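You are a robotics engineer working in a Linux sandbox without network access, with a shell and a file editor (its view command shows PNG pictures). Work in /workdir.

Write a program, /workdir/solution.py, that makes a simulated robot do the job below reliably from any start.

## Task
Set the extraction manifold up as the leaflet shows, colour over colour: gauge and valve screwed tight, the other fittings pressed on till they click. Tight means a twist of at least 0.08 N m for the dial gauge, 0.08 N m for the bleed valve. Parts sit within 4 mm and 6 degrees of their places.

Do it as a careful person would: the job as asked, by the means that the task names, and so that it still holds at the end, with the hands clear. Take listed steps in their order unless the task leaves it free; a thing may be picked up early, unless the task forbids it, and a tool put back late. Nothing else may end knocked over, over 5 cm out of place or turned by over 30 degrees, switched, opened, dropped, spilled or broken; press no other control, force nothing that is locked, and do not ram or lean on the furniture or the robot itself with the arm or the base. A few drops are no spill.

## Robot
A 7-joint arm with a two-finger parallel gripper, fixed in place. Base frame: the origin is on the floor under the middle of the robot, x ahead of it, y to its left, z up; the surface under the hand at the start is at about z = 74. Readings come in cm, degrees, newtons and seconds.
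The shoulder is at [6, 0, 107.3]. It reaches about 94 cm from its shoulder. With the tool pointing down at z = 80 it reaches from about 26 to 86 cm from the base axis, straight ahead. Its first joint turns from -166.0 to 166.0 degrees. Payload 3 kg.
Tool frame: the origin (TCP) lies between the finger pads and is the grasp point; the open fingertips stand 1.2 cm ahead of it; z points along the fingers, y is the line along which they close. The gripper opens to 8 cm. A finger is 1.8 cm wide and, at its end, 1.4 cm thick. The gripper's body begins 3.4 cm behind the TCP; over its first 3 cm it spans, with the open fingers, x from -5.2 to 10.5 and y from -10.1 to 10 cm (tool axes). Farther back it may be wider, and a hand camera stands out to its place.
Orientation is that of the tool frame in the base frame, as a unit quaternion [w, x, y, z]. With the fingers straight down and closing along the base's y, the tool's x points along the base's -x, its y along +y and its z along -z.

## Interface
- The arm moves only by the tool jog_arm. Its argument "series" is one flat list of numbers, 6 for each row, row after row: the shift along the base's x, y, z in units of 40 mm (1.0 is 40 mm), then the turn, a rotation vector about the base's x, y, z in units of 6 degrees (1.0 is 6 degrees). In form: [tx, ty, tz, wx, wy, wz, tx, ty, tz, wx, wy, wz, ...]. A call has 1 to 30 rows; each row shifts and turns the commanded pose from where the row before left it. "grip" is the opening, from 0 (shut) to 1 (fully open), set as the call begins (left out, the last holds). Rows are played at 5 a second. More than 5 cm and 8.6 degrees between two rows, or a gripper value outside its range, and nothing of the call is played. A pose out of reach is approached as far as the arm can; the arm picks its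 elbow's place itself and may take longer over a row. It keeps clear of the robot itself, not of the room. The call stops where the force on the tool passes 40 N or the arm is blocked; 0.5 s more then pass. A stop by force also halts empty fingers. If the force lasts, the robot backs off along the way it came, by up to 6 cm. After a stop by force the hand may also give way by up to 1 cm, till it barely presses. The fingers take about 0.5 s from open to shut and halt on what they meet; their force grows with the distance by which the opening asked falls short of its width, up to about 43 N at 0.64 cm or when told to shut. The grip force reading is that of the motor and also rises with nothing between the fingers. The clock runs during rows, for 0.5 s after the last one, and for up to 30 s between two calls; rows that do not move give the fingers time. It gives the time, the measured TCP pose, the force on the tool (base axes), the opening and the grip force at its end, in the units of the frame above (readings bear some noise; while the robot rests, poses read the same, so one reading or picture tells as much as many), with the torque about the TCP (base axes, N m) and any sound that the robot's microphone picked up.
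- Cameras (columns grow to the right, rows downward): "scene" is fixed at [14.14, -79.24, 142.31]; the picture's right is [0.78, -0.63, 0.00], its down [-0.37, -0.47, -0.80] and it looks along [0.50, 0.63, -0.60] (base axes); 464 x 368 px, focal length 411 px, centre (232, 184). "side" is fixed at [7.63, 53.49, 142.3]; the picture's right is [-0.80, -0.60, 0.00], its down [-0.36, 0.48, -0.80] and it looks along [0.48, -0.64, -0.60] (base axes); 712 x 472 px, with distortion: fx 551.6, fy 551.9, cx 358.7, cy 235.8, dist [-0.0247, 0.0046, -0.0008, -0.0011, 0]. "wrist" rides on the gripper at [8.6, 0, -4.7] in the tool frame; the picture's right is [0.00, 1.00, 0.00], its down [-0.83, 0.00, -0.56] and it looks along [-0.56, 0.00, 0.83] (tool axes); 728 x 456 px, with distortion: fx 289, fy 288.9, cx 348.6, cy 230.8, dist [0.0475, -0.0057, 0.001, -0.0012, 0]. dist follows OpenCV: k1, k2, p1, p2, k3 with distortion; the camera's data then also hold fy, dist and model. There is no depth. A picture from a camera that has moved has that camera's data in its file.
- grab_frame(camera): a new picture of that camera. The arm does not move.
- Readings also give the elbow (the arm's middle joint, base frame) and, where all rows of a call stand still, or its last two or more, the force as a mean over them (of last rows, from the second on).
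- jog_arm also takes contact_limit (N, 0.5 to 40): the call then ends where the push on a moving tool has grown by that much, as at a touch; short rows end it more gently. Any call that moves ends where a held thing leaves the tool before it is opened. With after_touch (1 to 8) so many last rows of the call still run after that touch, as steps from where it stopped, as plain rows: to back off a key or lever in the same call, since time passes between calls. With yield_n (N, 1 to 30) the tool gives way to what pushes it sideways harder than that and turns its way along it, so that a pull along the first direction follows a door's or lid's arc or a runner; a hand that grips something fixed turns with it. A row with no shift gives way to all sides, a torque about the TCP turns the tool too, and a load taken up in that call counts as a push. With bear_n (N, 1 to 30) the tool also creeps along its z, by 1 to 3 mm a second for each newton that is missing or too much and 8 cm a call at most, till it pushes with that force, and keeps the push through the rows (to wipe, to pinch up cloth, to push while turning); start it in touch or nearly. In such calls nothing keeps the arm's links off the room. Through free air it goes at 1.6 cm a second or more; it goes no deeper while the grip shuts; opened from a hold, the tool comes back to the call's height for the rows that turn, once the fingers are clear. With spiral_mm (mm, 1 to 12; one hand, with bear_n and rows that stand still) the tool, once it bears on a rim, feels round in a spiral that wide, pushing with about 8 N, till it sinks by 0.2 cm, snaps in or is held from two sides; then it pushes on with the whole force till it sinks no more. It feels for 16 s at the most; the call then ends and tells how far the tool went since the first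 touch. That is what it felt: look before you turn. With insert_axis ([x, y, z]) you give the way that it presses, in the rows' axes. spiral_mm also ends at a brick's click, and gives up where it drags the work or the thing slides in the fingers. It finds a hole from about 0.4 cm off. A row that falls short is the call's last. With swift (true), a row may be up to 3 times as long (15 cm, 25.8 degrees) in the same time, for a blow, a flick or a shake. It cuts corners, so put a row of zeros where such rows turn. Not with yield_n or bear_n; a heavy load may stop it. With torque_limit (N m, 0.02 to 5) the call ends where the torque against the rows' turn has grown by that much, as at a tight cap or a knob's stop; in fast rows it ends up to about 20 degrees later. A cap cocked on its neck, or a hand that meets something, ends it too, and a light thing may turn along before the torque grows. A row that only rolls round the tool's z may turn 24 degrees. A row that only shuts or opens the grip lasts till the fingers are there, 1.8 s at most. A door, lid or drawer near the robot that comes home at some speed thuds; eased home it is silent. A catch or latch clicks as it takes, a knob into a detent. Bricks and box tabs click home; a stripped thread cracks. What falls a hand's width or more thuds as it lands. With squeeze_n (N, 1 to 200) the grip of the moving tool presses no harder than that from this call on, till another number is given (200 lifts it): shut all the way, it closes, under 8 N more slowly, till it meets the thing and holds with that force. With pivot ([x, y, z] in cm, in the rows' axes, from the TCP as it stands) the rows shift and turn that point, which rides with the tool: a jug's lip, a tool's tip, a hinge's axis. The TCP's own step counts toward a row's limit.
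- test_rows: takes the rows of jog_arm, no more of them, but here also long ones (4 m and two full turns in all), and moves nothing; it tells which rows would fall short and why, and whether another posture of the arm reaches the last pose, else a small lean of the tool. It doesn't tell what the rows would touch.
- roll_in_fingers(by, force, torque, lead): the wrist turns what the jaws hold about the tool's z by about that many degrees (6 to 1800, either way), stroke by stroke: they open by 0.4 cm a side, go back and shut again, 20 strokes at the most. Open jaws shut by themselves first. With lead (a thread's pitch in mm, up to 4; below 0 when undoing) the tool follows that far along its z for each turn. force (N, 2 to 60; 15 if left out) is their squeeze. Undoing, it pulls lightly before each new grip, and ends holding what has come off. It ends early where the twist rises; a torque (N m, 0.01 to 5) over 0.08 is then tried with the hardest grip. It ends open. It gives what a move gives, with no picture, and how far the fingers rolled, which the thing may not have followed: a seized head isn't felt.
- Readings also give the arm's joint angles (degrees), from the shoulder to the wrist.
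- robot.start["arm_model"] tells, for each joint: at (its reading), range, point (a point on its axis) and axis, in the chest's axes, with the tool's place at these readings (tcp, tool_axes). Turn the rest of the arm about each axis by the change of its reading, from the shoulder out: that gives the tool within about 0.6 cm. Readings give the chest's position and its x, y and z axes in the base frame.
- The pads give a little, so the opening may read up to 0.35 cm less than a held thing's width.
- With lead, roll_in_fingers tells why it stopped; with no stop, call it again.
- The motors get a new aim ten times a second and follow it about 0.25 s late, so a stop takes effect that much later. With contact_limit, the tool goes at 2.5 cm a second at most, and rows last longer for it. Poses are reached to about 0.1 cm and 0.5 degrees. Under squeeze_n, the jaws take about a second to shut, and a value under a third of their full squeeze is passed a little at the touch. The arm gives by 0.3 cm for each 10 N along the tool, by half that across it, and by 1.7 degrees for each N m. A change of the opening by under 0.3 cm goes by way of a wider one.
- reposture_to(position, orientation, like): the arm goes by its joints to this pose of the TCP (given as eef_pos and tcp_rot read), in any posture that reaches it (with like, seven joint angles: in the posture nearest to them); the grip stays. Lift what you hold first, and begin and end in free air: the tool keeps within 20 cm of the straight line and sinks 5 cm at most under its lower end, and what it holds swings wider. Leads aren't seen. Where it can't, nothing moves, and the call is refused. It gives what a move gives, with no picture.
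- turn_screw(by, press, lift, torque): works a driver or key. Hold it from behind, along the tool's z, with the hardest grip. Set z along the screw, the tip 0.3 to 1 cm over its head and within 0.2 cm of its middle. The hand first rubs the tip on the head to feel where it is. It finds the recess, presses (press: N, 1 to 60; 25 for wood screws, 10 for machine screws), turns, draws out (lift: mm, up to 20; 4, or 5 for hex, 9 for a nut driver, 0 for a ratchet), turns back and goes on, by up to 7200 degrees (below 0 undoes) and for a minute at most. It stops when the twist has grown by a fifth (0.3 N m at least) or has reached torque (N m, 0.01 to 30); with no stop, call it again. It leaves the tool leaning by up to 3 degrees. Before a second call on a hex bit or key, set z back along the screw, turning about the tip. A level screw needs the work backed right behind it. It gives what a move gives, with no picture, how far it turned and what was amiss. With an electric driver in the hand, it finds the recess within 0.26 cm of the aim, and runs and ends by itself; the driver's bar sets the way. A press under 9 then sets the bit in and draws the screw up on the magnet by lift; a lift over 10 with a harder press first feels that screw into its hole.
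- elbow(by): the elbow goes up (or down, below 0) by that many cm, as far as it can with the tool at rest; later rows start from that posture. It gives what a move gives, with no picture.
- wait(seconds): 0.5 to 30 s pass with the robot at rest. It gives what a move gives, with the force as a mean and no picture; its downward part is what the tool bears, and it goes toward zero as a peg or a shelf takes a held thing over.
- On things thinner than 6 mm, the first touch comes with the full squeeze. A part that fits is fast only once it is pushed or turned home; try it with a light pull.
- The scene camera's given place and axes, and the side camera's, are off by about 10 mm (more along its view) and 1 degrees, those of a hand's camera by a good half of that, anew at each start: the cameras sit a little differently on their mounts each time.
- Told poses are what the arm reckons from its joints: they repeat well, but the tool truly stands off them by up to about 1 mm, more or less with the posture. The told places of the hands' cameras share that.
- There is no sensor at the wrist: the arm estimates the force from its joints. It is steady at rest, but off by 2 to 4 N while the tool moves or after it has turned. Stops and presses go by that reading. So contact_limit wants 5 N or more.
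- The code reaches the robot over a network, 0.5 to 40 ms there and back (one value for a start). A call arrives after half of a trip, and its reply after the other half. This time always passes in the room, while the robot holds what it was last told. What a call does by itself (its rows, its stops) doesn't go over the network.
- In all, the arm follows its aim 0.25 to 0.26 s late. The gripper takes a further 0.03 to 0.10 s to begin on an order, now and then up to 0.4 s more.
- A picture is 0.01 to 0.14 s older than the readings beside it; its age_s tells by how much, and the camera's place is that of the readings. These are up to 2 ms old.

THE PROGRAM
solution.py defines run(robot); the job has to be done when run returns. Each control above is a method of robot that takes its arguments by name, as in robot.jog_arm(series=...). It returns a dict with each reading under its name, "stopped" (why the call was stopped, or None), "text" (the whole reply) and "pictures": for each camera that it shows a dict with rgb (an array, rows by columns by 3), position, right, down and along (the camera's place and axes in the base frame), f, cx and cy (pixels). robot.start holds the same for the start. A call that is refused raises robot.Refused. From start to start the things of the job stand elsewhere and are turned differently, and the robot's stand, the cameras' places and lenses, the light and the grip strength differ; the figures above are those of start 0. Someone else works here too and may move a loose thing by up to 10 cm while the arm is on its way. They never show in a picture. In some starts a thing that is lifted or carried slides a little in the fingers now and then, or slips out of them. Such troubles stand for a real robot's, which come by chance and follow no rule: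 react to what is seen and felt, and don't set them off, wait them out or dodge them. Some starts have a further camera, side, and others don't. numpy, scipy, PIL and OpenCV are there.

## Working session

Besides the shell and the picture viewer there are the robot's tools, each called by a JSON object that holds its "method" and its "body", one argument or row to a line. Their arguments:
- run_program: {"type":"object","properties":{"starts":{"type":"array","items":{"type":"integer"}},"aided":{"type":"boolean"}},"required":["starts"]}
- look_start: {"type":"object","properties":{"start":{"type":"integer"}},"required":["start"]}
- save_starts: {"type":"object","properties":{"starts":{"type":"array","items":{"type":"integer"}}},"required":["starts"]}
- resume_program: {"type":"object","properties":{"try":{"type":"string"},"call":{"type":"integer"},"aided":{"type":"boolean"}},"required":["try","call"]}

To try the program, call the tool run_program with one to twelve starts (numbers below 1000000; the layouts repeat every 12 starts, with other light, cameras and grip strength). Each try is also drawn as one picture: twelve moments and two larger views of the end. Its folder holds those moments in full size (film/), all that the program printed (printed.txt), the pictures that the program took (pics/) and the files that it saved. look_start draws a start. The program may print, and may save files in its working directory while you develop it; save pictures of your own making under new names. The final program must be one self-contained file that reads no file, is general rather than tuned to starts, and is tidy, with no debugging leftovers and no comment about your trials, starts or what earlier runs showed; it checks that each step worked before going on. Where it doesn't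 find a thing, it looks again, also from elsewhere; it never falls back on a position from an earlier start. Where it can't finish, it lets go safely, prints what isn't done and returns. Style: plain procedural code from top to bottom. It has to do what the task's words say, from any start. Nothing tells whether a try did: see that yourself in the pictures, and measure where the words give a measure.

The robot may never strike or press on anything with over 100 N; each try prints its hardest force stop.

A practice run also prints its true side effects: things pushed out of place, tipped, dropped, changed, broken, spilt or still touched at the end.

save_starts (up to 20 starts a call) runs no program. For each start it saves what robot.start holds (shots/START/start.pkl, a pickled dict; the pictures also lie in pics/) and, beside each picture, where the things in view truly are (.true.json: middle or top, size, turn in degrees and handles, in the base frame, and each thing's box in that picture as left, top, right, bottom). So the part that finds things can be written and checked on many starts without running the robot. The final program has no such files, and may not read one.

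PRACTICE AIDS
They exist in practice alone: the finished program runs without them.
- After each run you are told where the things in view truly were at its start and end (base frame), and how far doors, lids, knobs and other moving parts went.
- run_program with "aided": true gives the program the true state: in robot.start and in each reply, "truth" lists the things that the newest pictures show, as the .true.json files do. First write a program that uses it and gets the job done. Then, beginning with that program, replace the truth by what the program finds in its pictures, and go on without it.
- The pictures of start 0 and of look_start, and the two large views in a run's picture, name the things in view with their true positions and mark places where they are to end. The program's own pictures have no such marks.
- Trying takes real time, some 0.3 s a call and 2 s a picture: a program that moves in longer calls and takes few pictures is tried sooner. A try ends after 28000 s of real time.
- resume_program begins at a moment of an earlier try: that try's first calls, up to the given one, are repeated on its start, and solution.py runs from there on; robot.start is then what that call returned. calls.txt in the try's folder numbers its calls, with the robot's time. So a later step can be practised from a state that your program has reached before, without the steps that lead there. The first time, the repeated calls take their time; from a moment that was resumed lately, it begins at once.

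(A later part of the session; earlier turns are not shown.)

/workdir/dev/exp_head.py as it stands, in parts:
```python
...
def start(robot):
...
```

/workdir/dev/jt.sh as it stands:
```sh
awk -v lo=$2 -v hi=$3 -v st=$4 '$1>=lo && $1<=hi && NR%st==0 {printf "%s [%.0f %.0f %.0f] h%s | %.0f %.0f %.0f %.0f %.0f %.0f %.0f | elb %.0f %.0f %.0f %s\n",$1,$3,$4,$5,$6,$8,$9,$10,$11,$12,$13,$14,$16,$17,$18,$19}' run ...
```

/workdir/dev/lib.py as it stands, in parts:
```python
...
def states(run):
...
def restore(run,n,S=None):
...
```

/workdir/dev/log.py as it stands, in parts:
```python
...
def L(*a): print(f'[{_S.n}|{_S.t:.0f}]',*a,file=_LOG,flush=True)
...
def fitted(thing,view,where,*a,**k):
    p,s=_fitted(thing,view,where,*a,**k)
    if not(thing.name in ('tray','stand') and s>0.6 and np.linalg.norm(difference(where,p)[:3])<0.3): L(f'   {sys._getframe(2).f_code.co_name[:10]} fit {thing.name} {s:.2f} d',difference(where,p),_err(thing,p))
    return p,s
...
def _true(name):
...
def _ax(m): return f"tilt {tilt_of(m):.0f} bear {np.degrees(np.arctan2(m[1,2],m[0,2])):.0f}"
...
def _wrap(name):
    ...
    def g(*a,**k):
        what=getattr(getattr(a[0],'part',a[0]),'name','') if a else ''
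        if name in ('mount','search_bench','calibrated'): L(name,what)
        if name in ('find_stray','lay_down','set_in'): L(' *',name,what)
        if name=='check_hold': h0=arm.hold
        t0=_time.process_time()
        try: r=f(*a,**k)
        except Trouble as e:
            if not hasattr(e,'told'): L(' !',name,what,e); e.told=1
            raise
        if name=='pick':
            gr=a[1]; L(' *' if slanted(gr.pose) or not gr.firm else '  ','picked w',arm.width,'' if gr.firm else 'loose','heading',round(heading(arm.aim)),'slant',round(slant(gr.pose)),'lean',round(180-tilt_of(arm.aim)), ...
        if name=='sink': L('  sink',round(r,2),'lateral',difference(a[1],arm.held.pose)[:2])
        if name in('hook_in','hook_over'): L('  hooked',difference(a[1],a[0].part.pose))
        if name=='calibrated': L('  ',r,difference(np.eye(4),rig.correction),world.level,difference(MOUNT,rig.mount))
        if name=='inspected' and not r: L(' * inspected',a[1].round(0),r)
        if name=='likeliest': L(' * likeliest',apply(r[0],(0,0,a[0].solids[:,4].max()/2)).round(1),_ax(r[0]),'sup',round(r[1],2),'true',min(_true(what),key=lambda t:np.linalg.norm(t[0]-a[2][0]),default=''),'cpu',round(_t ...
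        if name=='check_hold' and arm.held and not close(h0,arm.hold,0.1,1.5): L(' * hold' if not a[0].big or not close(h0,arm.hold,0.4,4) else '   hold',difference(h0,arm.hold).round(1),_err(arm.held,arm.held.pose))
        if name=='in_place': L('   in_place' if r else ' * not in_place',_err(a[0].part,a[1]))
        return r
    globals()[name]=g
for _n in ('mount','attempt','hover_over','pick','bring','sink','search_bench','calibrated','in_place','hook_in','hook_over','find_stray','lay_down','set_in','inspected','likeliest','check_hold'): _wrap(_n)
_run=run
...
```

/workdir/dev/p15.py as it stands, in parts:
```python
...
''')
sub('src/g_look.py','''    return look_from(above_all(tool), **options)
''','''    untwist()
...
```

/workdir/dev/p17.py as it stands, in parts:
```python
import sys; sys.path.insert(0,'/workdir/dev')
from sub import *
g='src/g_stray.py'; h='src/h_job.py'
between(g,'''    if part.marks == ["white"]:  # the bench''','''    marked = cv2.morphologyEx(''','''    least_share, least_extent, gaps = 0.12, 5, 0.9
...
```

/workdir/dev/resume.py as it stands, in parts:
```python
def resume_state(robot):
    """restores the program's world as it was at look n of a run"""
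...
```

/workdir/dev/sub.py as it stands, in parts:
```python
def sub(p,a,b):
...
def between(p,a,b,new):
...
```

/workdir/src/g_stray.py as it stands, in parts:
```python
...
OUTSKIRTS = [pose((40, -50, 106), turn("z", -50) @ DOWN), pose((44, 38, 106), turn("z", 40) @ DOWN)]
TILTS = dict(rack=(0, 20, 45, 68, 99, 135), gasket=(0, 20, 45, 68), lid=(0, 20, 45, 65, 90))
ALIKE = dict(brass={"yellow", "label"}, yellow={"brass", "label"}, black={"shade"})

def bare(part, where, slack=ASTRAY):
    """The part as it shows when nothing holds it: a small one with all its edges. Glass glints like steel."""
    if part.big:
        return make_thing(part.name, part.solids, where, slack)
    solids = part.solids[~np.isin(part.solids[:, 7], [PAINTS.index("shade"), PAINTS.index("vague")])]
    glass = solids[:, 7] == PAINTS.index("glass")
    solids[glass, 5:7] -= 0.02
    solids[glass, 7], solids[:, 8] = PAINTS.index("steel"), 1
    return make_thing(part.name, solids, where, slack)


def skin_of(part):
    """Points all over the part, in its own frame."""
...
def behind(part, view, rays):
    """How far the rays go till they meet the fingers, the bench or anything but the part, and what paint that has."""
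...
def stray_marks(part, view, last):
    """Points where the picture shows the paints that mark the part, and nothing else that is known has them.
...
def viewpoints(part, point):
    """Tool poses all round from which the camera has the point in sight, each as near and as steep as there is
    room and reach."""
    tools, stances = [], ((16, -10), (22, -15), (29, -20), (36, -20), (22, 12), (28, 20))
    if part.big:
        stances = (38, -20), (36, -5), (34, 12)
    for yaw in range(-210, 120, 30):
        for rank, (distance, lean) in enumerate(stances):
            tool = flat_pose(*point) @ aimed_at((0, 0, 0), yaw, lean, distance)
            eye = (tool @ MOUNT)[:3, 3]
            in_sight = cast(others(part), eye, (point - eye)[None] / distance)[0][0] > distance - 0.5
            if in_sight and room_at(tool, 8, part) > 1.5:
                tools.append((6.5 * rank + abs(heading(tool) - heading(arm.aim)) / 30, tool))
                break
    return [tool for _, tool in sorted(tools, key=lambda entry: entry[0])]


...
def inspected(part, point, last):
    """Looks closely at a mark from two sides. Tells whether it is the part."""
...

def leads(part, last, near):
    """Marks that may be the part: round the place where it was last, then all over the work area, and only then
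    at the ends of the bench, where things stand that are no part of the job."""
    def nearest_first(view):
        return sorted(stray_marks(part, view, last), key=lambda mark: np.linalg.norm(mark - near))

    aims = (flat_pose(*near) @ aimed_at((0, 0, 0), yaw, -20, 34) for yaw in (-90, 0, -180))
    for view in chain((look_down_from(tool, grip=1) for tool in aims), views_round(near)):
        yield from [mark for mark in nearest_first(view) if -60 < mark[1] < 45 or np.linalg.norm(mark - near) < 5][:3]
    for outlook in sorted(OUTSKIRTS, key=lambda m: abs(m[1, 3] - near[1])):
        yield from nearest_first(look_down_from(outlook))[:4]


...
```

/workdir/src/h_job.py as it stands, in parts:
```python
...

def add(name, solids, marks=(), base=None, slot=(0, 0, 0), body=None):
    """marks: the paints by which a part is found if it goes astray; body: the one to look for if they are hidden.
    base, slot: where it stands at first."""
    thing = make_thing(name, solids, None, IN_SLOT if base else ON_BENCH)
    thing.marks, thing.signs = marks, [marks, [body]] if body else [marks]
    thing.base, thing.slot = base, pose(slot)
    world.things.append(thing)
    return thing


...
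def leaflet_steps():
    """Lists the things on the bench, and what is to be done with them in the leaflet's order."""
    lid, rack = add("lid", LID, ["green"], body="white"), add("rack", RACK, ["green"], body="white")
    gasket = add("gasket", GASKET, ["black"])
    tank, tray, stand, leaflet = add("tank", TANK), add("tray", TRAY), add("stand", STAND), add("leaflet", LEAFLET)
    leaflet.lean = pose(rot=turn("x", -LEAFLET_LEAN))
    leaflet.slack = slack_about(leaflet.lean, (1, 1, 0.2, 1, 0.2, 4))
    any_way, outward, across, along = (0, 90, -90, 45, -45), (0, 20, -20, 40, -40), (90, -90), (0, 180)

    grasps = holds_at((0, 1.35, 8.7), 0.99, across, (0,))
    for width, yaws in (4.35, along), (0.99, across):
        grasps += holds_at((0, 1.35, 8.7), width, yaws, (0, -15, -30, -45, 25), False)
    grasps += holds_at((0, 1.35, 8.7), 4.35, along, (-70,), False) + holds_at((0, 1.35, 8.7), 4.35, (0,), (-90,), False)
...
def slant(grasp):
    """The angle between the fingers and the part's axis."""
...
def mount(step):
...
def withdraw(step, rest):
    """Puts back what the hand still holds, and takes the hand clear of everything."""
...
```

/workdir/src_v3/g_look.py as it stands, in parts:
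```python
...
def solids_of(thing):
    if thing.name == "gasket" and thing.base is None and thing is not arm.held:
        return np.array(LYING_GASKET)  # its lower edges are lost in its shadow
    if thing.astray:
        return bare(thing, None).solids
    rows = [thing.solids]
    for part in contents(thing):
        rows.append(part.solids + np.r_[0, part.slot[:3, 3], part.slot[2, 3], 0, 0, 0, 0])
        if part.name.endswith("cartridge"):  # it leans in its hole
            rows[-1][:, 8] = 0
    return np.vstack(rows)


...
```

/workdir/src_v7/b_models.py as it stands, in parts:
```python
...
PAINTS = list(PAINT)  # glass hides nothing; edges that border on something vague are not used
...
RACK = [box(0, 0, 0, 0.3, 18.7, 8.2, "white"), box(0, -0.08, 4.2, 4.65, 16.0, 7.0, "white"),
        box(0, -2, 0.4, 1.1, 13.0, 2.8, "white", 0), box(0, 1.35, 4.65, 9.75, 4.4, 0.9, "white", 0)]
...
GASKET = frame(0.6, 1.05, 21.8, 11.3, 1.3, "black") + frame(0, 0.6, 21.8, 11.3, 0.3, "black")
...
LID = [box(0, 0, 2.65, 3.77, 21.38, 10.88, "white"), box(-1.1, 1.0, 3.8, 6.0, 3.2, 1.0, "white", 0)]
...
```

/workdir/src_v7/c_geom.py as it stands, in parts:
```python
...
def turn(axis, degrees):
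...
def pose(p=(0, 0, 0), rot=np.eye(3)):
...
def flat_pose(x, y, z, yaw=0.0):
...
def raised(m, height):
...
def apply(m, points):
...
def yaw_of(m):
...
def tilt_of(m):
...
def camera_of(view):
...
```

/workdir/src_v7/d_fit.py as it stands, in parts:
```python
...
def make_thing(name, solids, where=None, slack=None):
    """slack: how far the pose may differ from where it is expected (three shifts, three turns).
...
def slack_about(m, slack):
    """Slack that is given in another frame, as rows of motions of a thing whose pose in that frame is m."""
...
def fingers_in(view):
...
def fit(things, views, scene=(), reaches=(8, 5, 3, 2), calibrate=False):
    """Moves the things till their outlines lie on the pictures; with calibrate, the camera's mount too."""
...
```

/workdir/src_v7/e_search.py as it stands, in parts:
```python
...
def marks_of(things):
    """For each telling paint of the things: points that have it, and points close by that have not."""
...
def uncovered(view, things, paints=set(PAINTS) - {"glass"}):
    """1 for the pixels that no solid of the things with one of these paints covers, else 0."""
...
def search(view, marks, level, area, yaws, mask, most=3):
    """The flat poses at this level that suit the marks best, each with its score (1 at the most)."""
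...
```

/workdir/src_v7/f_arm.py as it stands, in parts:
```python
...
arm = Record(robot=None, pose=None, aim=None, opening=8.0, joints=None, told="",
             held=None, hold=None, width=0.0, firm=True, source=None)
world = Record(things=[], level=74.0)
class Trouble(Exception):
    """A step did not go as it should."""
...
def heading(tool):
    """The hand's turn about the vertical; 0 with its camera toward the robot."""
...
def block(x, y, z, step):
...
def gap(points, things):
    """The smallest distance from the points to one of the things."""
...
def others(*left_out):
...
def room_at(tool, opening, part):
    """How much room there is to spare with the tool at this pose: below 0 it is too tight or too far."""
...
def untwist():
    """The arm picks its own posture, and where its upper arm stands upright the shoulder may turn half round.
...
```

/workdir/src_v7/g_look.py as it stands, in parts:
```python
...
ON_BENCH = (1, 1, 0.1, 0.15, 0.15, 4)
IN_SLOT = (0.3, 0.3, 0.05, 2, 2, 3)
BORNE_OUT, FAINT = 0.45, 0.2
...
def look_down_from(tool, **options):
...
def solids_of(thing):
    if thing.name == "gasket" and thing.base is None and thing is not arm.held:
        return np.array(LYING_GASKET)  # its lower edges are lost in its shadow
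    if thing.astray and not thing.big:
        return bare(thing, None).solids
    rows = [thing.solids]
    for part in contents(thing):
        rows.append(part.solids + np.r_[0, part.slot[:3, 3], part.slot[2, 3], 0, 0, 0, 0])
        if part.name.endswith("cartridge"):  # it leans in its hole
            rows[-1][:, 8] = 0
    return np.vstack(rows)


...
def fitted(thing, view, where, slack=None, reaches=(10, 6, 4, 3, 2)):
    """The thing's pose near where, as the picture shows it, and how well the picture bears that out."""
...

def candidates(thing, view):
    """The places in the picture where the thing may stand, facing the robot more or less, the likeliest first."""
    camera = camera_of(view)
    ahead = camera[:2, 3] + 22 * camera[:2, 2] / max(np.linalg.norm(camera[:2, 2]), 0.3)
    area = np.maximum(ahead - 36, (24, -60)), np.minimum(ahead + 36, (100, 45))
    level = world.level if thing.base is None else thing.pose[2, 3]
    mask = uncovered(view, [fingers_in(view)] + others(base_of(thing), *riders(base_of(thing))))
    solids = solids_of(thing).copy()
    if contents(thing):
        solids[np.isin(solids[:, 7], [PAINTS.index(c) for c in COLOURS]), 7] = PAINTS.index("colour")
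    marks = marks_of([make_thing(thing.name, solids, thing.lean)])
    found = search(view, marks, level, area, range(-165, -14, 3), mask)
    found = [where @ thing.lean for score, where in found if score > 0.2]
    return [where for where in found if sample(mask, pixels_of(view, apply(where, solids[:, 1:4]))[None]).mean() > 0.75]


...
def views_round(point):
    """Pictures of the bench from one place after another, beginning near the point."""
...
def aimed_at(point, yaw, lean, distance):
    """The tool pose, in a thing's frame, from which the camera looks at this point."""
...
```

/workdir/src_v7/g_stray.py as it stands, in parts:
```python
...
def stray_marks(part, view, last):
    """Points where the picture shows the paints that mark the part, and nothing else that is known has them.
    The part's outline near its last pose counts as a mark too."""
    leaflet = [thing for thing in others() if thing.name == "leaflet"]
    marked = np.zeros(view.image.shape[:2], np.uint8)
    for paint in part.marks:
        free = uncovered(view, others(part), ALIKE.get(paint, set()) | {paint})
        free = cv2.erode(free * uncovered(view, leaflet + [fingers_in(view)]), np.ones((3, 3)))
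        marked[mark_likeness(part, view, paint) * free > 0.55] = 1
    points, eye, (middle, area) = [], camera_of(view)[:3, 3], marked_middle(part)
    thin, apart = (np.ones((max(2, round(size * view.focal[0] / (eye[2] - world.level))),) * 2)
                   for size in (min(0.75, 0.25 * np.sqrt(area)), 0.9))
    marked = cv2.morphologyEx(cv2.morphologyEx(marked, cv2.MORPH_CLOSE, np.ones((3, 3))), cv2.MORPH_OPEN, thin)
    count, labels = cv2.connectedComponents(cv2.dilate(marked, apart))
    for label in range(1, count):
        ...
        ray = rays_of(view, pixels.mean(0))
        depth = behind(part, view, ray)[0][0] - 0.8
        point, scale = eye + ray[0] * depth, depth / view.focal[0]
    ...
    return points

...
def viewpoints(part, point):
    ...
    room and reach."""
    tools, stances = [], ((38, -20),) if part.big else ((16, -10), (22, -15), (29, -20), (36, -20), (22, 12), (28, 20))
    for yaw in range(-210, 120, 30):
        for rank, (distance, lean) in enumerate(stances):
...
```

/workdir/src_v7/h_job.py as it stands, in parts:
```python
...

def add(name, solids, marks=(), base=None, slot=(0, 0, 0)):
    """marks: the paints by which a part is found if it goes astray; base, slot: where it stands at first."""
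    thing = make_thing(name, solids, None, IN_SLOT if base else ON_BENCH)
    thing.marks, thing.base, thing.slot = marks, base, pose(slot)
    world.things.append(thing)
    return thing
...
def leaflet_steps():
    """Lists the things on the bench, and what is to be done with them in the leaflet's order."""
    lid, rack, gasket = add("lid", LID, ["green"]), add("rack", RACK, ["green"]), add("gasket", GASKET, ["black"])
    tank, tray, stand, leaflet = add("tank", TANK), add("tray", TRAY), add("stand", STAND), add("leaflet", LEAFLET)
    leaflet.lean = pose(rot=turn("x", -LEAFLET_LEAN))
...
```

View /workdir/o.png

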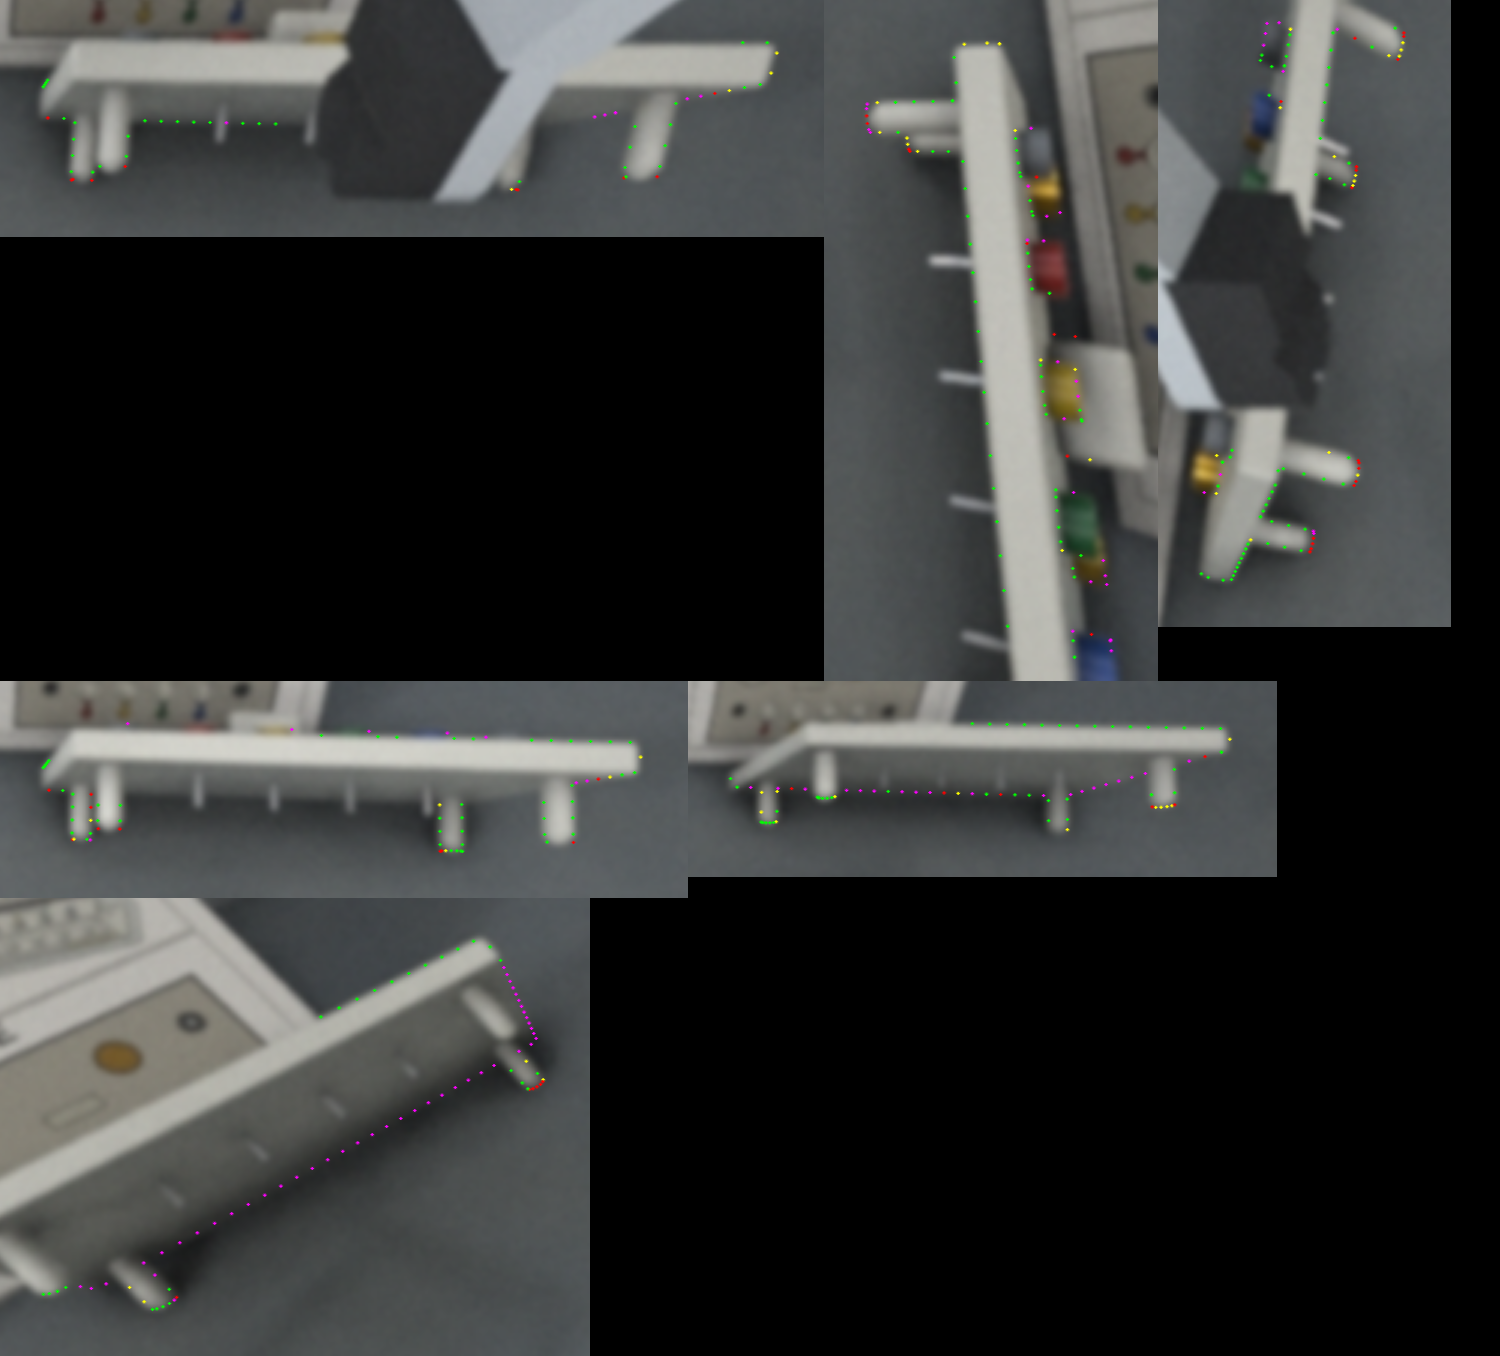

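```bash
cd /workdir && cp src_v7/g_stray.py src/g_stray.py && cat > dev/p18.py <<'E'
import sys; sys.path.insert(0,'/workdir/dev')
from sub import *
g='src/g_stray.py'; h='src/h_job.py'; k='src/g_look.py'
between(h,'def add(name','    world.things.append','''def add(name, solids, marks=(), base=None, slot=(0, 0, 0)):
    """marks: the paints by which a part is found if it goes astray; base, slot: where it stands at first."""
    thing = make_thing(name, solids, None, IN_SLOT if base else ON_BENCH)
    thing.marks, thing.base, thing.slot = marks, base, pose(slot)
''')
sub(h,'''    lid, rack = add("lid", LID, ["green"], body="white"), add("rack", RACK, ["green"], body="white")
    gasket = add("gasket", GASKET, ["black"])
''','''    lid, rack, gasket = add("lid", LID, ["green"]), add("rack", RACK, ["green"]), add("gasket", GASKET, ["black"])
''')
sub(g,'depth = behind(part, view, ray)[0][0] - 0.8','depth = behind(part, view, ray)[0][0] - max(0.8, part.big * middle[2])')
sub(g,'''    tools, stances = [], ((38, -20),) if part.big else ((16, -10), (22, -15), (29, -20), (36, -20), (22, 12), (28, 20))
''','''    tools, stances = [], ((16, -10), (22, -15), (29, -20), (36, -20), (22, 12), (28, 20))
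    if part.big:
        stances = (38, -20), (36, -5), (34, 12)
''')
between(g,'''    """The part as it shows when nothing holds it''','''    glass = solids''','''    """The part as it shows when nothing holds it, with all its edges. Glass glints like steel."""
    solids = part.solids[part.big | ~np.isin(part.solids[:, 7], [PAINTS.index("shade"), PAINTS.index("vague")])]
''')
sub(k,'    if thing.astray and not thing.big:\n','    if thing.astray:\n')
sub(k,'''def candidates(thing, view):
    """The places in the picture where the thing may stand, facing the robot more or less, the likeliest first."""
    camera = camera_of(view)
    ahead = camera[:2, 3] + 22 * camera[:2, 2] / max(np.linalg.norm(camera[:2, 2]), 0.3)
    area = np.maximum(ahead - 36, (24, -60)), np.minimum(ahead + 36, (100, 45))
''','''def area_in(view):
    """Two corners of the part of the bench that the picture shows."""
    camera = camera_of(view)
    ahead = camera[:2, 3] + 22 * camera[:2, 2] / max(np.linalg.norm(camera[:2, 2]), 0.3)
    return np.maximum(ahead - 36, (24, -60)), np.minimum(ahead + 36, (100, 45))


def candidates(thing, view):
    """The places in the picture where the thing may stand, facing the robot more or less, the likeliest first."""
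''')
sub(k,'search(view, marks, level, area, range','search(view, marks, level, area_in(view), range')
sub(g,'''ALIKE = dict(''','''ON_ITS_SIDE = dict(lid=(("x", 60), ("x", -60)), rack=(("x", 99), ("x", -99), ("x", 131), ("y", 139), ("y", -139)))
ALIKE = dict(''')
between(g,'def leads(part',None,'''def lying_poses(part, view):
    """The likeliest poses of a big part in the picture, if it lies on the bench in one of the ways that it can."""
    mask, found = uncovered(view, [fingers_in(view)] + others(part), {"white", "vague"}), []
    facing = round(np.degrees(np.arctan2(*camera_of(view)[1::-1, 2]))) - 90
    for (axis, angle), spin in product(ON_ITS_SIDE[part.name], (0, 90, 180, 270)):
        lean = pose(rot=turn("z", spin) @ turn(axis, angle))
        lean = raised(lean, -apply(lean, skin_of(part))[:, 2].min())
        marks = [mark for mark in marks_of([bare(part, lean)]) if mark[0] == "white"]
        places = search(view, marks, world.level, area_in(view), range(facing - 45, facing + 45, 3), mask)
        found += [(score, where @ lean) for score, where in places]
    return [where for _, where in sorted(found, key=lambda entry: -entry[0])[:12]]


def found_lying(part, views):
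    """Tells whether several of the pictures show a big part on its side, and notes its pose."""
    results = []
    for view in views:
        fits = [fitted(part, view, where, slack_about(pose(rot=where[:3, :3]), (1, 1, 0.15, 1.5, 1.5, 4)))
                for where in lying_poses(part, view)]
        for where, support in sorted(fits, key=lambda result: -result[1])[:2]:
            if support > 0.3:
                trial = bare(part, where)
                supports = sorted(map(support_of, fit([trial], views, others(part), (6, 3, 2))))
                results.append((sum(supports[-3:]) / 3, trial.pose))
        support, where = max(results, key=lambda result: result[0], default=(0, None))
        if support > (BORNE_OUT if view is views[-1] else 0.8):
            part.pose = where
            return True
    return False


def leads(part, last, near, views):
    """Marks that may be the part: round the place where it was last, then all over the work area, and only then
    at the ends of the bench, where things stand that are no part of the job. The pictures are added to views."""
    def nearest_first(view):
        views.append(view)
        return sorted(stray_marks(part, view, last), key=lambda mark: np.linalg.norm(mark - near))

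    aims = (flat_pose(*near) @ aimed_at((0, 0, 0), yaw, -20, 34) for yaw in (-90, 0, -180))
    for view in chain((look_down_from(tool, grip=1) for tool in aims), views_round(near)):
        yield from [mark for mark in nearest_first(view) if -60 < mark[1] < 45 or np.linalg.norm(mark - near) < 5][:3]
    for outlook in sorted(OUTSKIRTS, key=lambda m: abs(m[1, 3] - near[1])):
        yield from nearest_first(look_down_from(outlook))[:4]


def find_stray(part):
    base, last, astray, tried, views = part.base, part.pose, part.astray, [], []
    near = np.r_[last[:2, 3], world.level] if part.near is None else part.near
    part.base, part.pose, part.astray, part.near = None, None, True, None
    try:
        for point in leads(part, last, near, views):
            if sum(np.linalg.norm(point - other) < 2.5 for other in tried) < 2:
                tried.append(point)
                if inspected(part, point, last):
                    return
        if part.name in ON_ITS_SIDE and found_lying(part, views):
            return
    finally:
        if part.pose is None:
            part.base, part.pose, part.astray = base, last, astray or part.big
    raise Trouble(f"the {part.name} is nowhere to be seen")


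''')
E
python3 dev/p18.py && awk 'length>120' src/*.py; cat > dev/t75.py <<'E'
import sys,time; sys.path.insert(0,'dev')
from lib import *
import lib
cases=[('054_start2008','lid',166,191,[77.3,-39.5,78.9]),('027_start18','rack',36,53,[71.7,-2.8,77.3]),('027_start21','rack',38,55,[70.8,-3,77.3]),('027_start16','lid',85,102,[62,-20.2,84.7])]
for run,name,lo,hi,true in cases[int(sys.argv[1])::2]:
    S=states(run); views=[]
    for n in S:
        if lo<=n<=hi: v,T,tr=restore(run,n,S); views.append(v)
    p=T[name]; p.pose=None; p.astray=True
    _f=fit
    def ff(th,vs,*a,**k):
        r=_f(th,vs,*a,**k)
        if len(vs)>2: w=th[0].pose; print('   ',run,f"{sum(sorted(map(support_of,r))[-3:])/3:.2f} t{tilt_of(w):.0f} y{yaw_of(w):.0f} e{np.linalg.norm(apply(w,(0,0,p.solids[:,4].max()/2))-true):.1f}")
        return r
    lib.fit=ff
    t0=time.process_time(); ok=found_lying(p,views); lib.fit=_f
    print(run,ok,None if not ok else (tilt_of(p.pose).round(),yaw_of(p.pose).round(),apply(p.pose,(0,0,p.solids[:,4].max()/2)).round(1)),f'cpu {time.process_time()-t0:.0f}',flush=True)
E
(python3 dev/t75.py 0 & python3 dev/t75.py 1; wait)
```

```text
    027_start18 1.00 t99 y-79 e0.1
    027_start18 0.87 t100 y101 e0.1
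027_start18 True (np.float64(99.0), np.float64(-79.0), array([71.7, -2.8, 77.4])) cpu 11
    054_start2008 0.71 t59 y-91 e0.2
054_start2008 True (np.float64(59.0), np.float64(-91.0), array([ 77.4, -39.5,  79.1])) cpu 41
    027_start16 0.14 t61 y-169 e7.9
027_start16 False None cpu 37
    027_start21 1.00 t99 y-106 e0.2
    027_start21 0.78 t100 y74 e0.2
027_start21 True (np.float64(99.0), np.float64(-106.0), array([70.8, -3.2, 77.3])) cpu 10
```

```bash
cd /workdir && cat > dev/t76.py <<'E'
import sys,time; sys.path.insert(0,'dev')
from lib import *
import lib
def lp(part, view, most, soft):
    mask, found = uncovered(view, [fingers_in(view)] + others(part), {"white", "vague"}), []
    facing = round(np.degrees(np.arctan2(*camera_of(view)[1::-1, 2]))) - 90
    for (axis, angle), spin in product(ON_ITS_SIDE[part.name], (0, 90, 180, 270)):
        lean = pose(rot=turn("z", spin) @ turn(axis, angle))
        lean = raised(lean, -apply(lean, skin_of(part))[:, 2].min())
        marks = [mark for mark in marks_of([bare(part, lean)]) if mark[0] == "white"]
        places = search(view, marks, world.level, area_in(view), range(facing - 45, facing + 45, 2 if soft else 3), mask, most)
        found += [(score, where @ lean) for score, where in places]
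    return [where for _, where in sorted(found, key=lambda entry: -entry[0])[:30]]
S=states('054_start2008'); true=[77.3,-39.5,78.9]
for n in (167,171,173,175,177,179,181,189)[int(sys.argv[1])::2]:
    v,T,tr=restore('054_start2008',n,S); p=T['lid']; p.pose=None; p.astray=True
    ws=lp(p,v,6,0); e=lambda w:np.linalg.norm(apply(w,(0,0,3))-true)
    print(n,'raw',[round(e(w),1) for w in ws[:16]])
    for reaches in (10,6,4,3,2),(20,14,9,6,3,2):
        r=[fitted(p,v,w,slack_about(pose(rot=w[:3,:3]),(1.5,1.5,0.15,1.5,1.5,4)),reaches) for w in ws]
        print('   ',[f"#{i} {r[i][1]:.2f} e{e(r[i][0]):.1f}" for i in sorted(range(len(r)),key=lambda i:-r[i][1])[:4]],flush=True)
E
(python3 dev/t76.py 0 >/tmp/a & python3 dev/t76.py 1 >/tmp/b; wait); cat /tmp/a /tmp/b | sed 's/np.float64//g'
```

```text
167 raw [(51.3), (49.2), (47.2), (51.3), (48.3), (53.8), (52.2), (48.9), (52.7), (53.1), (60.2), (46.5), (57.0), (45.5), (60.8), (49.7)]
    ['#20 0.06 e49.0', '#21 0.03 e16.5', '#22 0.02 e53.2', '#26 0.01 e11.0']
    ['#20 0.03 e47.9', '#28 0.02 e44.0', '#22 0.02 e53.2', '#21 0.02 e17.0']
173 raw [(3.1), (9.5), (13.2), (13.2), (7.0), (7.0), (2.1), (1.2), (5.4), (12.9), (15.9), (8.0), (8.5), (10.0), (4.8), (17.4)]
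    ['#19 0.34 e17.4', '#7 0.27 e0.5', '#0 0.25 e3.1', '#2 0.22 e12.8']
    ['#7 0.62 e0.2', '#3 0.33 e12.0', '#18 0.28 e1.5', '#19 0.26 e17.6']
177 raw [(9.8), (7.9), (5.6), (9.6), (5.5), (11.9), (11.6), (9.2), (4.7), (3.7), (7.9), (6.6), (15.5), (5.6), (9.5), (14.5)]
    ['#4 0.20 e6.2', '#10 0.20 e6.7', '#2 0.19 e6.2', '#8 0.15 e5.6']
    ['#10 0.22 e6.0', '#8 0.21 e6.0', '#4 0.20 e6.8', '#1 0.19 e6.0']
181 raw [(4.4), (6.8), (6.4), (11.5), (9.5), (9.1), (8.5), (6.1), (10.7), (2.0), (8.2), (14.4), (4.0), (10.8), (14.5), (9.0)]
    ['#29 0.20 e6.5', '#17 0.08 e11.5', '#1 0.07 e6.4', '#5 0.07 e8.9']
    ['#29 0.17 e6.4', '#25 0.13 e9.1', '#16 0.09 e12.2', '#15 0.07 e7.9']
171 raw [(7.5), (5.4), (9.5), (1.1), (11.8), (3.7), (3.4), (8.1), (6.1), (3.9), (1.1), (1.8), (3.1), (6.6), (1.2), (0.7)]
    ['#18 0.25 e2.2', '#10 0.19 e1.0', '#20 0.16 e11.0', '#3 0.14 e1.1']
    ['#3 0.56 e0.2', '#10 0.50 e0.1', '#14 0.45 e0.2', '#24 0.16 e7.2']
175 raw [(55.4), (56.9), (55.1), (56.6), (53.0), (58.3), (63.2), (9.4), (65.3), (57.4), (56.3), (55.3), (60.7), (62.7), (52.0), (56.9)]
    ['#29 0.08 e3.8', '#24 0.03 e10.2', '#23 0.01 e52.1', '#28 0.00 e15.3']
    ['#27 0.05 e5.7', '#29 0.04 e4.8', '#23 0.02 e52.3', '#24 0.01 e10.3']
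179 raw [(3.8), (4.1), (1.8), (2.0), (1.4), (70.8), (4.3), (10.3), (9.7), (8.6), (3.5), (3.3), (73.7), (5.0), (2.4), (2.1)]
    ['#2 0.66 e0.2', '#19 0.14 e2.4', '#22 0.10 e3.4', '#4 0.08 e1.1']
    ['#2 0.67 e0.2', '#19 0.12 e2.3', '#4 0.11 e1.7', '#18 0.07 e2.0']
189 raw [(8.7), (6.8), (8.8), (6.9), (11.6), (10.9), (9.4), (2.2), (9.5), (8.2), (7.2), (8.2), (2.9), (9.4), (0.7), (11.8)]
    ['#27 0.43 e0.3', '#26 0.09 e7.5', '#24 0.07 e12.3', '#0 0.05 e8.5']
    ['#27 0.43 e0.3', '#19 0.24 e17.7', '#1 0.11 e6.5', '#14 0.09 e1.8']
```

```bash
cd /workdir && python3 - <<'E'
import sys; sys.path.insert(0,'/workdir/dev')
from sub import *
g='src/g_stray.py'; h='src/h_job.py'
sub(g,'range(facing - 45, facing + 45, 3), mask)','range(facing - 45, facing + 45, 3), mask, 6)')
sub(g,'key=lambda entry: -entry[0])[:12]]','key=lambda entry: -entry[0])[:20]]')
sub(g,'''        fits = [fitted(part, view, where, slack_about(pose(rot=where[:3, :3]), (1, 1, 0.15, 1.5, 1.5, 4)))
                for where in lying_poses(part, view)]
''','''        fits = [fitted(part, view, where, slack_about(pose(rot=where[:3, :3]), (1.5, 1.5, 0.15, 1.5, 1.5, 4)),
                       (20, 14, 9, 6, 3, 2)) for where in lying_poses(part, view)]
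''')
E
cat > dev/x.py <<'E'

def run(robot):
    St,T=resume_state(robot)
    robot.start.update({'eef_pos':[40.97,-0.84,106.62],'tcp_rot':[0.0,-0.001,1.0,0.0],'joint angles':[-0.6,-35.6,-0.8,153.2,-0.5,62.4,-1.0]})
    arm.robot.start=robot.start
    part=arm.held; arm.held=None; part.near=np.r_[arm.pose[:2,3],world.level]
    part.pose=flat_pose(*part.pose[:2,3],world.level,yaw_of(part.pose))
    mount(St[part.name]); withdraw(St[part.name],arm.aim)
E
python3 - <<'E'
s=open('/workdir/dev/log.py').read()
if 'found_lying' not in s:
    s=s.replace("        if name=='in_place'","        if name=='found_lying': L(' * found_lying',r,*([apply(a[0].pose,(0,0,a[0].solids[:,4].max()/2)).round(1),_ax(a[0].pose)] if r else []),_true(what),'cpu',round(_time.process_time()-t0,1))\n        if name=='righting_spot': L(' * righting_spot',r[:3,3],'heading',round(heading(r)),'lean',round(slant(r)),'room',round(room_at(r,arm.width+a[0].play[1],a[0].part),2),'cpu',round(_time.process_time()-t0,1))\n        if name=='in_place'")
    s=s.replace("'likeliest','check_hold')","'likeliest','check_hold','found_lying','righting_spot')")
    s=s.replace("if not(thing.name in ('tray','stand')","if sys._getframe(2).f_code.co_name not in ('found_lying','nearest_first') and sys._getframe(1).f_code.co_name!='found_lying' and not(thing.name in ('tray','stand')")
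    open('/workdir/dev/log.py','w').write(s)
E
python3 dev/embed.py 054_start2008 163; dev/mk.sh dev/log.py dev/state.py dev/resume.py dev/x.py; python3 dev/names.py
```

```text
unused globals ['rest_force', 'tru']
```

{"method": "resume_program", "body": {
  "try": "054_start2008",
  "call": 165,
  "aided": true
}}

```text
start 2008: the program ran to its end; ended at 482 s after 80 calls; force stops 0; side effects: none; picture: runs/055_start2008/film.png
truly, at the start (base frame, cm): manifold tank middle [56.8, -9.4, 79.7], turned -70.0 degrees; collection rack middle [68.5, 17.8, 78.9], turned -93.0 degrees; tank gasket middle [52.9, 16.8, 74.5], turned -73.0 degrees; manifold lid middle [69.6, -37.5, 77.0], turned -117.0 degrees; red banded tube middle [86.1, 16.2, 78.9], turned -77.0 degrees; yellow banded tube middle [84.1, 24.8, 78.9], turned -77.0 degrees; green banded tube middle [87.1, 11.9, 78.9], turned -77.0 degrees; blue banded tube middle [85.1, 20.5, 78.9], turned -77.0 degrees; dial gauge middle [54.9, -29.9, 77.1], turned -103.0 degrees; bleed valve middle [53.1, -37.5, 76.9], turned -103.0 degrees; hose nipple middle [52.1, -41.8, 77.4], turned -103.0 degrees; port stopper middle [45.8, -44.8, 76.5], turned -103.0 degrees; port stopper middle [51.1, -46.1, 76.5], turned -103.0 degrees; red stopcock middle [48.5, -31.9, 77.2], turned -103.0 degrees; yellow stopcock middle [46.4, -40.5, 77.2], turned -103.0 degrees; green stopcock middle [49.5, -27.6, 77.2], turned -103.0 degrees
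truly, at the end (base frame, cm): manifold tank middle [56.8, -9.4, 79.7], turned -70.0 degrees; collection rack middle [56.9, -9.3, 79.9], turned -70.0 degrees; tank gasket middle [56.8, -9.4, 85.3], turned -70.0 degrees; manifold lid middle [56.6, -9.4, 86.3], turned -70.0 degrees; red banded tube middle [53.4, -5.6, 79.7], turned -71.0 degrees; yellow banded tube middle [54.4, -8.5, 79.7], turned -71.0 degrees; green banded tube middle [55.5, -11.4, 79.7], turned -71.0 degrees; blue banded tube middle [56.6, -14.5, 79.7], turned -70.0 degrees; dial gauge middle [54.9, -29.9, 77.1], turned -103.0 degrees; bleed valve middle [53.1, -37.5, 76.9], turned -103.0 degrees; hose nipple middle [52.1, -41.8, 77.4], turned -103.0 degrees; port stopper middle [45.8, -44.8, 76.5], turned -103.0 degrees; port stopper middle [51.1, -46.1, 76.5], turned -103.0 degrees; red stopcock middle [48.5, -31.9, 77.2], turned -103.0 degrees; yellow stopcock middle [46.4, -40.5, 77.2], turned -103.0 degrees; green stopcock middle [49.5, -27.6, 77.2], turned -103.0 degrees
```

```bash
cd /workdir && cut -c1-190 runs/055_start2008/log.txt
```

```text
[164|262] mount lid
[164|262]  * find_stray lid
[168|275]  * untwist [25.1, 48.7, -65.9] -> [-3.4, -37.7, 1.6]
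[172|283]    inspected fit lid 0.00 d [ 0.01 -0.01 -0.01  0.33 -0.32  0.44] err [-12.81 -14.82  -1.74] yaw -4.9 tilt 0.5/61
[172|283]  * inspected [ 79. -43.  78.] False
[190|312]  * found_lying True [ 77.4 -39.5  79.1] tilt 60 bear -1 [([77.3, -39.5, 78.9], -91.0, 61)] cpu 62.0
[192|346]    stays fit gasket 0.70 d [-0.01 -0.01 -0.01 -0.05  0.07 -0.05] err [0.05 0.02 0.1 ] yaw -0.3 tilt 0.3/0
[195|351]    still_ther fit lid 0.45 d [-0.05 -0.02 -0.13 -1.13 -0.12  0.04] err [-0.02 -0.04  0.06] yaw -0.1 tilt 60.8/61
[200|359]    g fit lid 0.26 d [ 0.11  0.07  0.04  0.17  0.23 -1.89] err [ 0.16 -0.14  0.  ] yaw -0.7 tilt 59.6/60
[200|359]    g fit lid 0.00 d [-0.04  0.01  0.    0.04  0.08 -0.  ] err [ 0.   -0.19 -0.53] yaw 0.4 tilt 59.7/60
[200|359]    g fit lid 0.00 d [-0.06  0.   -0.   -0.01 -0.01  0.31] err [-0.02 -0.2  -1.04] yaw 0.6 tilt 59.7/60
[200|359]    g fit lid 0.11 d [ 0.05 -0.    0.03  0.4   0.77 -1.08] err [ 0.12 -0.22  0.5 ] yaw -0.8 tilt 59.3/60
[200|359]  * picked w 1.19 loose heading 117 slant 90 lean 30 room 5.68 [ 0.   -4.36]
[200|359]  * lay_down lid
[200|359]  * righting_spot [43.07 23.53 82.17] heading 92 lean 47 room 2.29 cpu 7.9
[205|384]  * find_stray lid
[206|388]  * short w 14 (row 14: joint 5, 6 at its end (1 is at the shoulder); short by 0.9 cm and 4.0 degrees) [13.7, -15.8, 11.5, 140.7, 163.3, -32.8, -196.5]
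[207|389]  * short w 1 (row 1: joint 5, 6 at its end (1 is at the shoulder); short by 1.4 cm and 6.0 degrees) [13.7, -16.0, 11.1, 140.9, 163.6, -32.5, -196.5]
[208|396]  * untwist [-42.0, -61.5, 105.8] -> [-3.0, -37.5, 1.4]
[210|398]    TRUTH lid [76.0, -39.5, 81.6] -92.0 -> [43.0, 23.4, 77.0] -61.0 0
[212|400]    inspected fit lid 0.11 d [ 0.28 -0.03 -0.08 -0.36  4.35  6.26] err [0.36 1.   3.71] yaw 2.5 tilt 43.7/0
[214|403]    inspected fit lid 0.15 d [-0.    0.07  0.04 -0.23  4.72  3.78] err [0.03 1.13 3.81] yaw 0.5 tilt 43.5/0
[214|403]  * likeliest [43.1 23.4 76.9] tilt 0 bear 147 sup 0.86 true ([43.0, 23.4, 77.0], -61.0, 0) cpu 29.6
[217|441]    stays fit gasket 0.67 d [-0.   -0.01  0.14 -0.01  0.04  0.08] err [0.05 0.   0.24] yaw -0.2 tilt 0.2/0
[220|447]    still_ther fit lid 0.61 d [ 0.   -0.05  0.08 -0.35  0.16  0.01] err [ 0.01  0.04 -0.01] yaw -0.2 tilt 0.2/0
[225|454]    g fit lid 0.56 d [ 0.01  0.1   0.07 -0.11 -0.04  0.04] err [0.04 0.05 0.02] yaw -0.2 tilt 0.2/0
[225|454]    hold [ 0.   0.1  0.1 -0.1 -0.   0. ] err [0.04 0.05 0.02] yaw -0.2 tilt 0.2/0
[225|454]    picked w 0.99  heading 90 slant 0 lean 0 room 4.11 [0.  0.3]
[229|459]    g fit lid 0.57 d [ 0.   -0.   -0.   -0.02 -0.02 -0.01] err [0.07 0.04 0.05] yaw -0.2 tilt 0.1/0
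[240|477]   hooked [-0.04 -0.04 -0.02  0.03 -0.21 -0.1 ]
[242|481]    TRUTH lid [56.7, -9.4, 90.2] -70.0 -> [56.6, -9.4, 86.3] -70.0 0
[242|481]    in_place fit lid 0.91 d [-0.02 -0.15 -0.09 -0.09  0.12 -0.02] err [ 0.11  0.05 -0.  ] yaw -0.3 tilt 0.1/0
[242|481]    in_place err [0.13 0.19 0.09] yaw -0.2 tilt 0.0/0
```

View /workdir/runs/055_start2008/film.png

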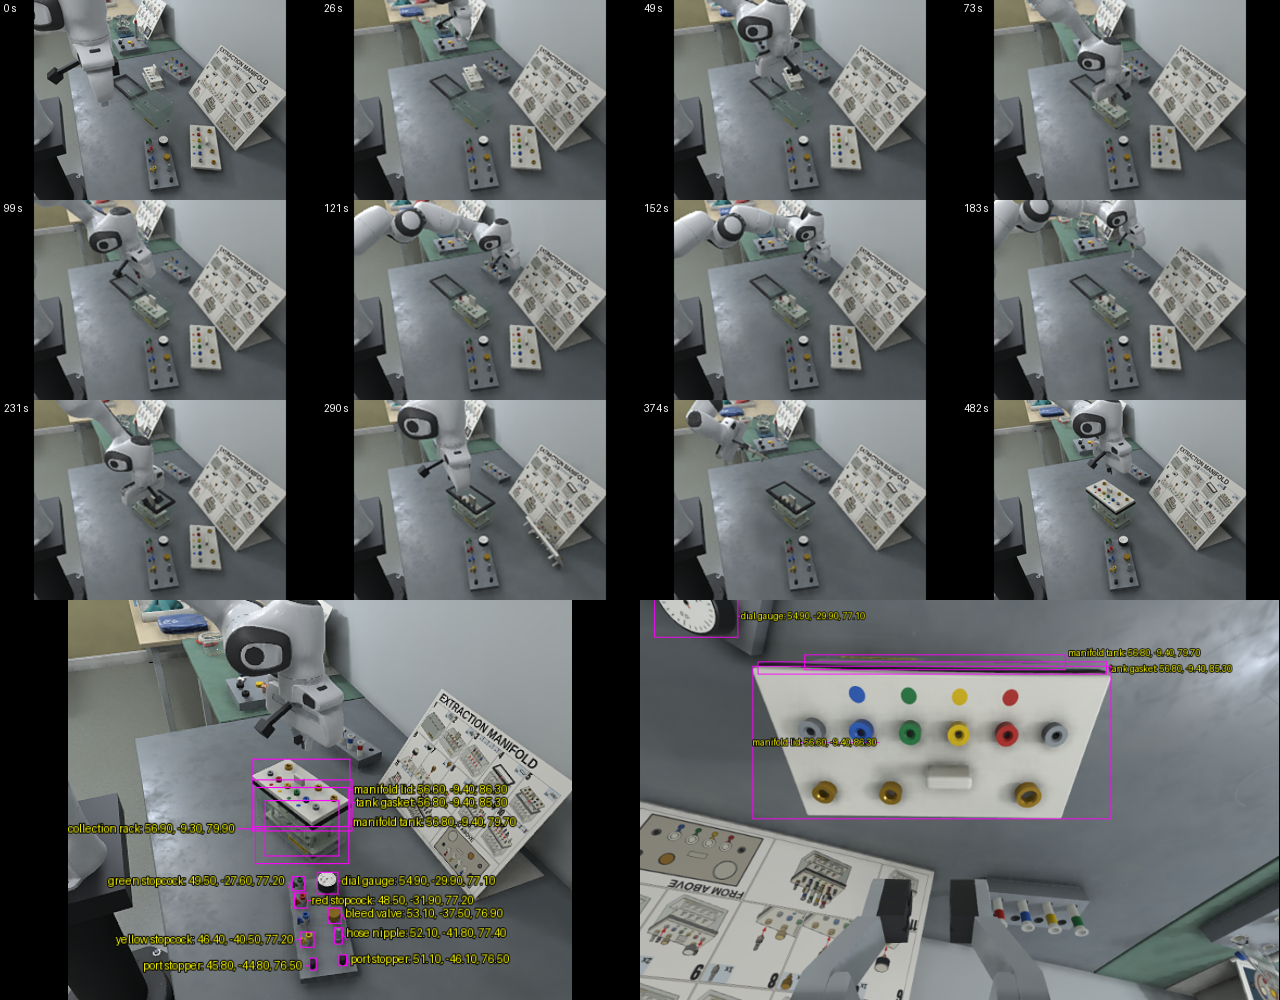

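```bash
cd /workdir && bash dev/jt.sh 055_start2008 192 216 1; echo; for r in 054_start2005 053_start2005 053_start2008; do awk '{if($12>a)a=$12; if($12<b)b=$12; if(NR==1||$13<c)c=$13; if($13>d)d=$13} END{print "j5",b,a,"j6",c,d}' runs/$r/joints.txt; done; python3 -c "
import pickle;d=pickle.load(open('shots/0/start.pkl','rb'));print([j['range'] for j in d['arm_model']['joints']] if 'joints' in d['arm_model'] else d['arm_model'])"
```

```text
193 [73 -39 92] h117 | -19 42 -15 88 48 32 -154 | elb 31 -11 126 
194 [73 -39 87] h117 | -20 47 -13 86 52 29 -158 | elb 32 -12 123 
196 [74 -39 86] h116 | -20 49 -13 85 52 29 -158 | elb 33 -12 122 
197 [76 -39 83] h116 | -21 55 -12 78 52 28 -156 | elb 34 -12 119 
198 [75 -39 83] h116 | -21 55 -12 79 52 28 -156 | elb 34 -12 119 
199 [74 -39 86] h116 | -21 49 -12 84 52 28 -157 | elb 33 -12 122 
201 [43 24 98] h91 | -25 -29 70 154 134 14 -196 | elb -3 13 136 
202 [43 23 85] h91 | -50 -56 106 154 153 38 -189 | elb -5 26 123 
203 [43 24 82] h91 | -51 -66 112 154 157 42 -182 | elb -7 28 117 
204 [43 24 82] h91 | -51 -66 112 154 157 42 -182 | elb -7 28 117 
205 [40 22 85] h92 | -42 -62 106 161 154 41 -182 | elb -10 25 120 
206 [41 10 103] h38 | 14 -16 12 141 163 -33 -196 | elb 5 1 140 SHORT
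207 [41 10 103] h37 | 14 -16 11 141 164 -32 -196 | elb 5 1 140 SHORT
208 [41 -1 112] h1 | -3 -38 1 147 1 71 -2 | elb -7 1 137 
209 [42 24 100] h-30 | 9 -4 20 133 12 69 23 | elb 11 4 139 
211 [39 21 107] h-28 | 8 -17 18 133 14 82 21 | elb 4 2 140 
213 [42 24 107] h-119 | 0 -27 26 145 36 57 94 | elb -2 4 139 
215 [52 -10 99] h114 | -2 -8 -10 140 -4 48 -112 | elb 10 -2 140 
216 [52 -11 99] h122 | -2 -6 -12 139 -2 47 -122 | elb 11 -2 140 

j5 -44.4 50.4 j6 4.7 86.2
j5 -110.5 51.1 j6 -2.0 90.7
j5 -78.0 62.9 j6 9.6 104.1
{'at': [-0.57, -35.59, -0.76, 153.2, -0.53, 62.35, -0.99], 'range': [[-164.0, 164.0], [-99.0, 99.0], [-164.0, 164.0], [6.0, 174.0], [-164.0, 164.0], [-33.0, 179.0], [-209.0, 119.0]], 'point': [[6.0, 0.0, 0.0], [6.0, 0.0, 0.0], [-12.39, 0.18, 25.7], [-5.68, 0.01, 30.5], [32.16, -0.7, 20.01], [32.16, -0.7, 20.01], [40.96, -0.85, 9.32]], 'axis': [[0.0, 0.0, 1.0], [0.0099, 1.0, 0.0], [-0.582, 0.0058, 0.8132], [0.0208, 0.9998, 0.0078], [0.886, -0.0148, -0.4635], [0.0165, 0.9999, -0.0004], [0.0006, -0.0004, -1.0]], 'slides': [False, False, False, False, False, False, False], 'tcp': [40.97, -0.85, -0.68], 'tool_axes': [[-1.0, -0.0007, -0.0006], [-0.0007, 1.0, -0.0004], [0.0006, -0.0004, -1.0]]}
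```

```bash
cd /workdir && python3 - <<'E'
import sys; sys.path.insert(0,'/workdir/dev')
from sub import *
h='src/h_job.py'; f='src/f_arm.py'
between(h,'''        outward = tool[:2, 2] @''','''    spots = block((44, 72)''','''        if abs(tool[:2, 2] @ tool[:2, 3]) > 0.4 * np.hypot(*tool[:2, 3]):  # the wrist leans best to the side
            return -np.inf
        room = room_at(tool, arm.width + step.play[1], step.part)
        return 5 * min(0.3, room) + min(5, gap(apply(place, footprint), others(step.part))) - abs(place[0, 3] - 56) / 20

''')
between(f,'def untwist():','        first = arm','''def untwist():
    """The arm picks its own posture, and where it is nearly straight the shoulder or the wrist may turn half round.
    Going on from there, it would meet the end of its range. So it goes back to its first posture."""
    if (abs(arm.joints[2]) > 65 or abs(arm.joints[4]) > 100) and arm.held is None:
''')
E
awk 'length>120' src/*.py; python3 - <<'E'
import sys; sys.path.insert(0,'/workdir/dev')
from lib import *
for r in '027_start18','027_start21':
    S=states(r); print(r,[(n,S[n]['held']) for n in S if 25<n<42])
E
sed -n 31,38p runs/027_start18/calls.txt | tr '\n' ';'; python3 dev/embed.py 027_start18 31; dev/mk.sh dev/log.py dev/state.py dev/resume.py dev/x.py
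```

```text
027_start18 [(26, None), (31, 'rack'), (37, None), (39, None), (41, None)]
027_start21 [(26, None), (28, None), (33, 'rack'), (39, None), (41, None)]
31 50.4 s grab_frame;32 51.7 s jog_arm;33 54.0 s jog_arm;34 55.2 s jog_arm;35 56.7 s jog_arm;36 61.1 s jog_arm;37 61.1 s grab_frame;38 64.6 s jog_arm;
```

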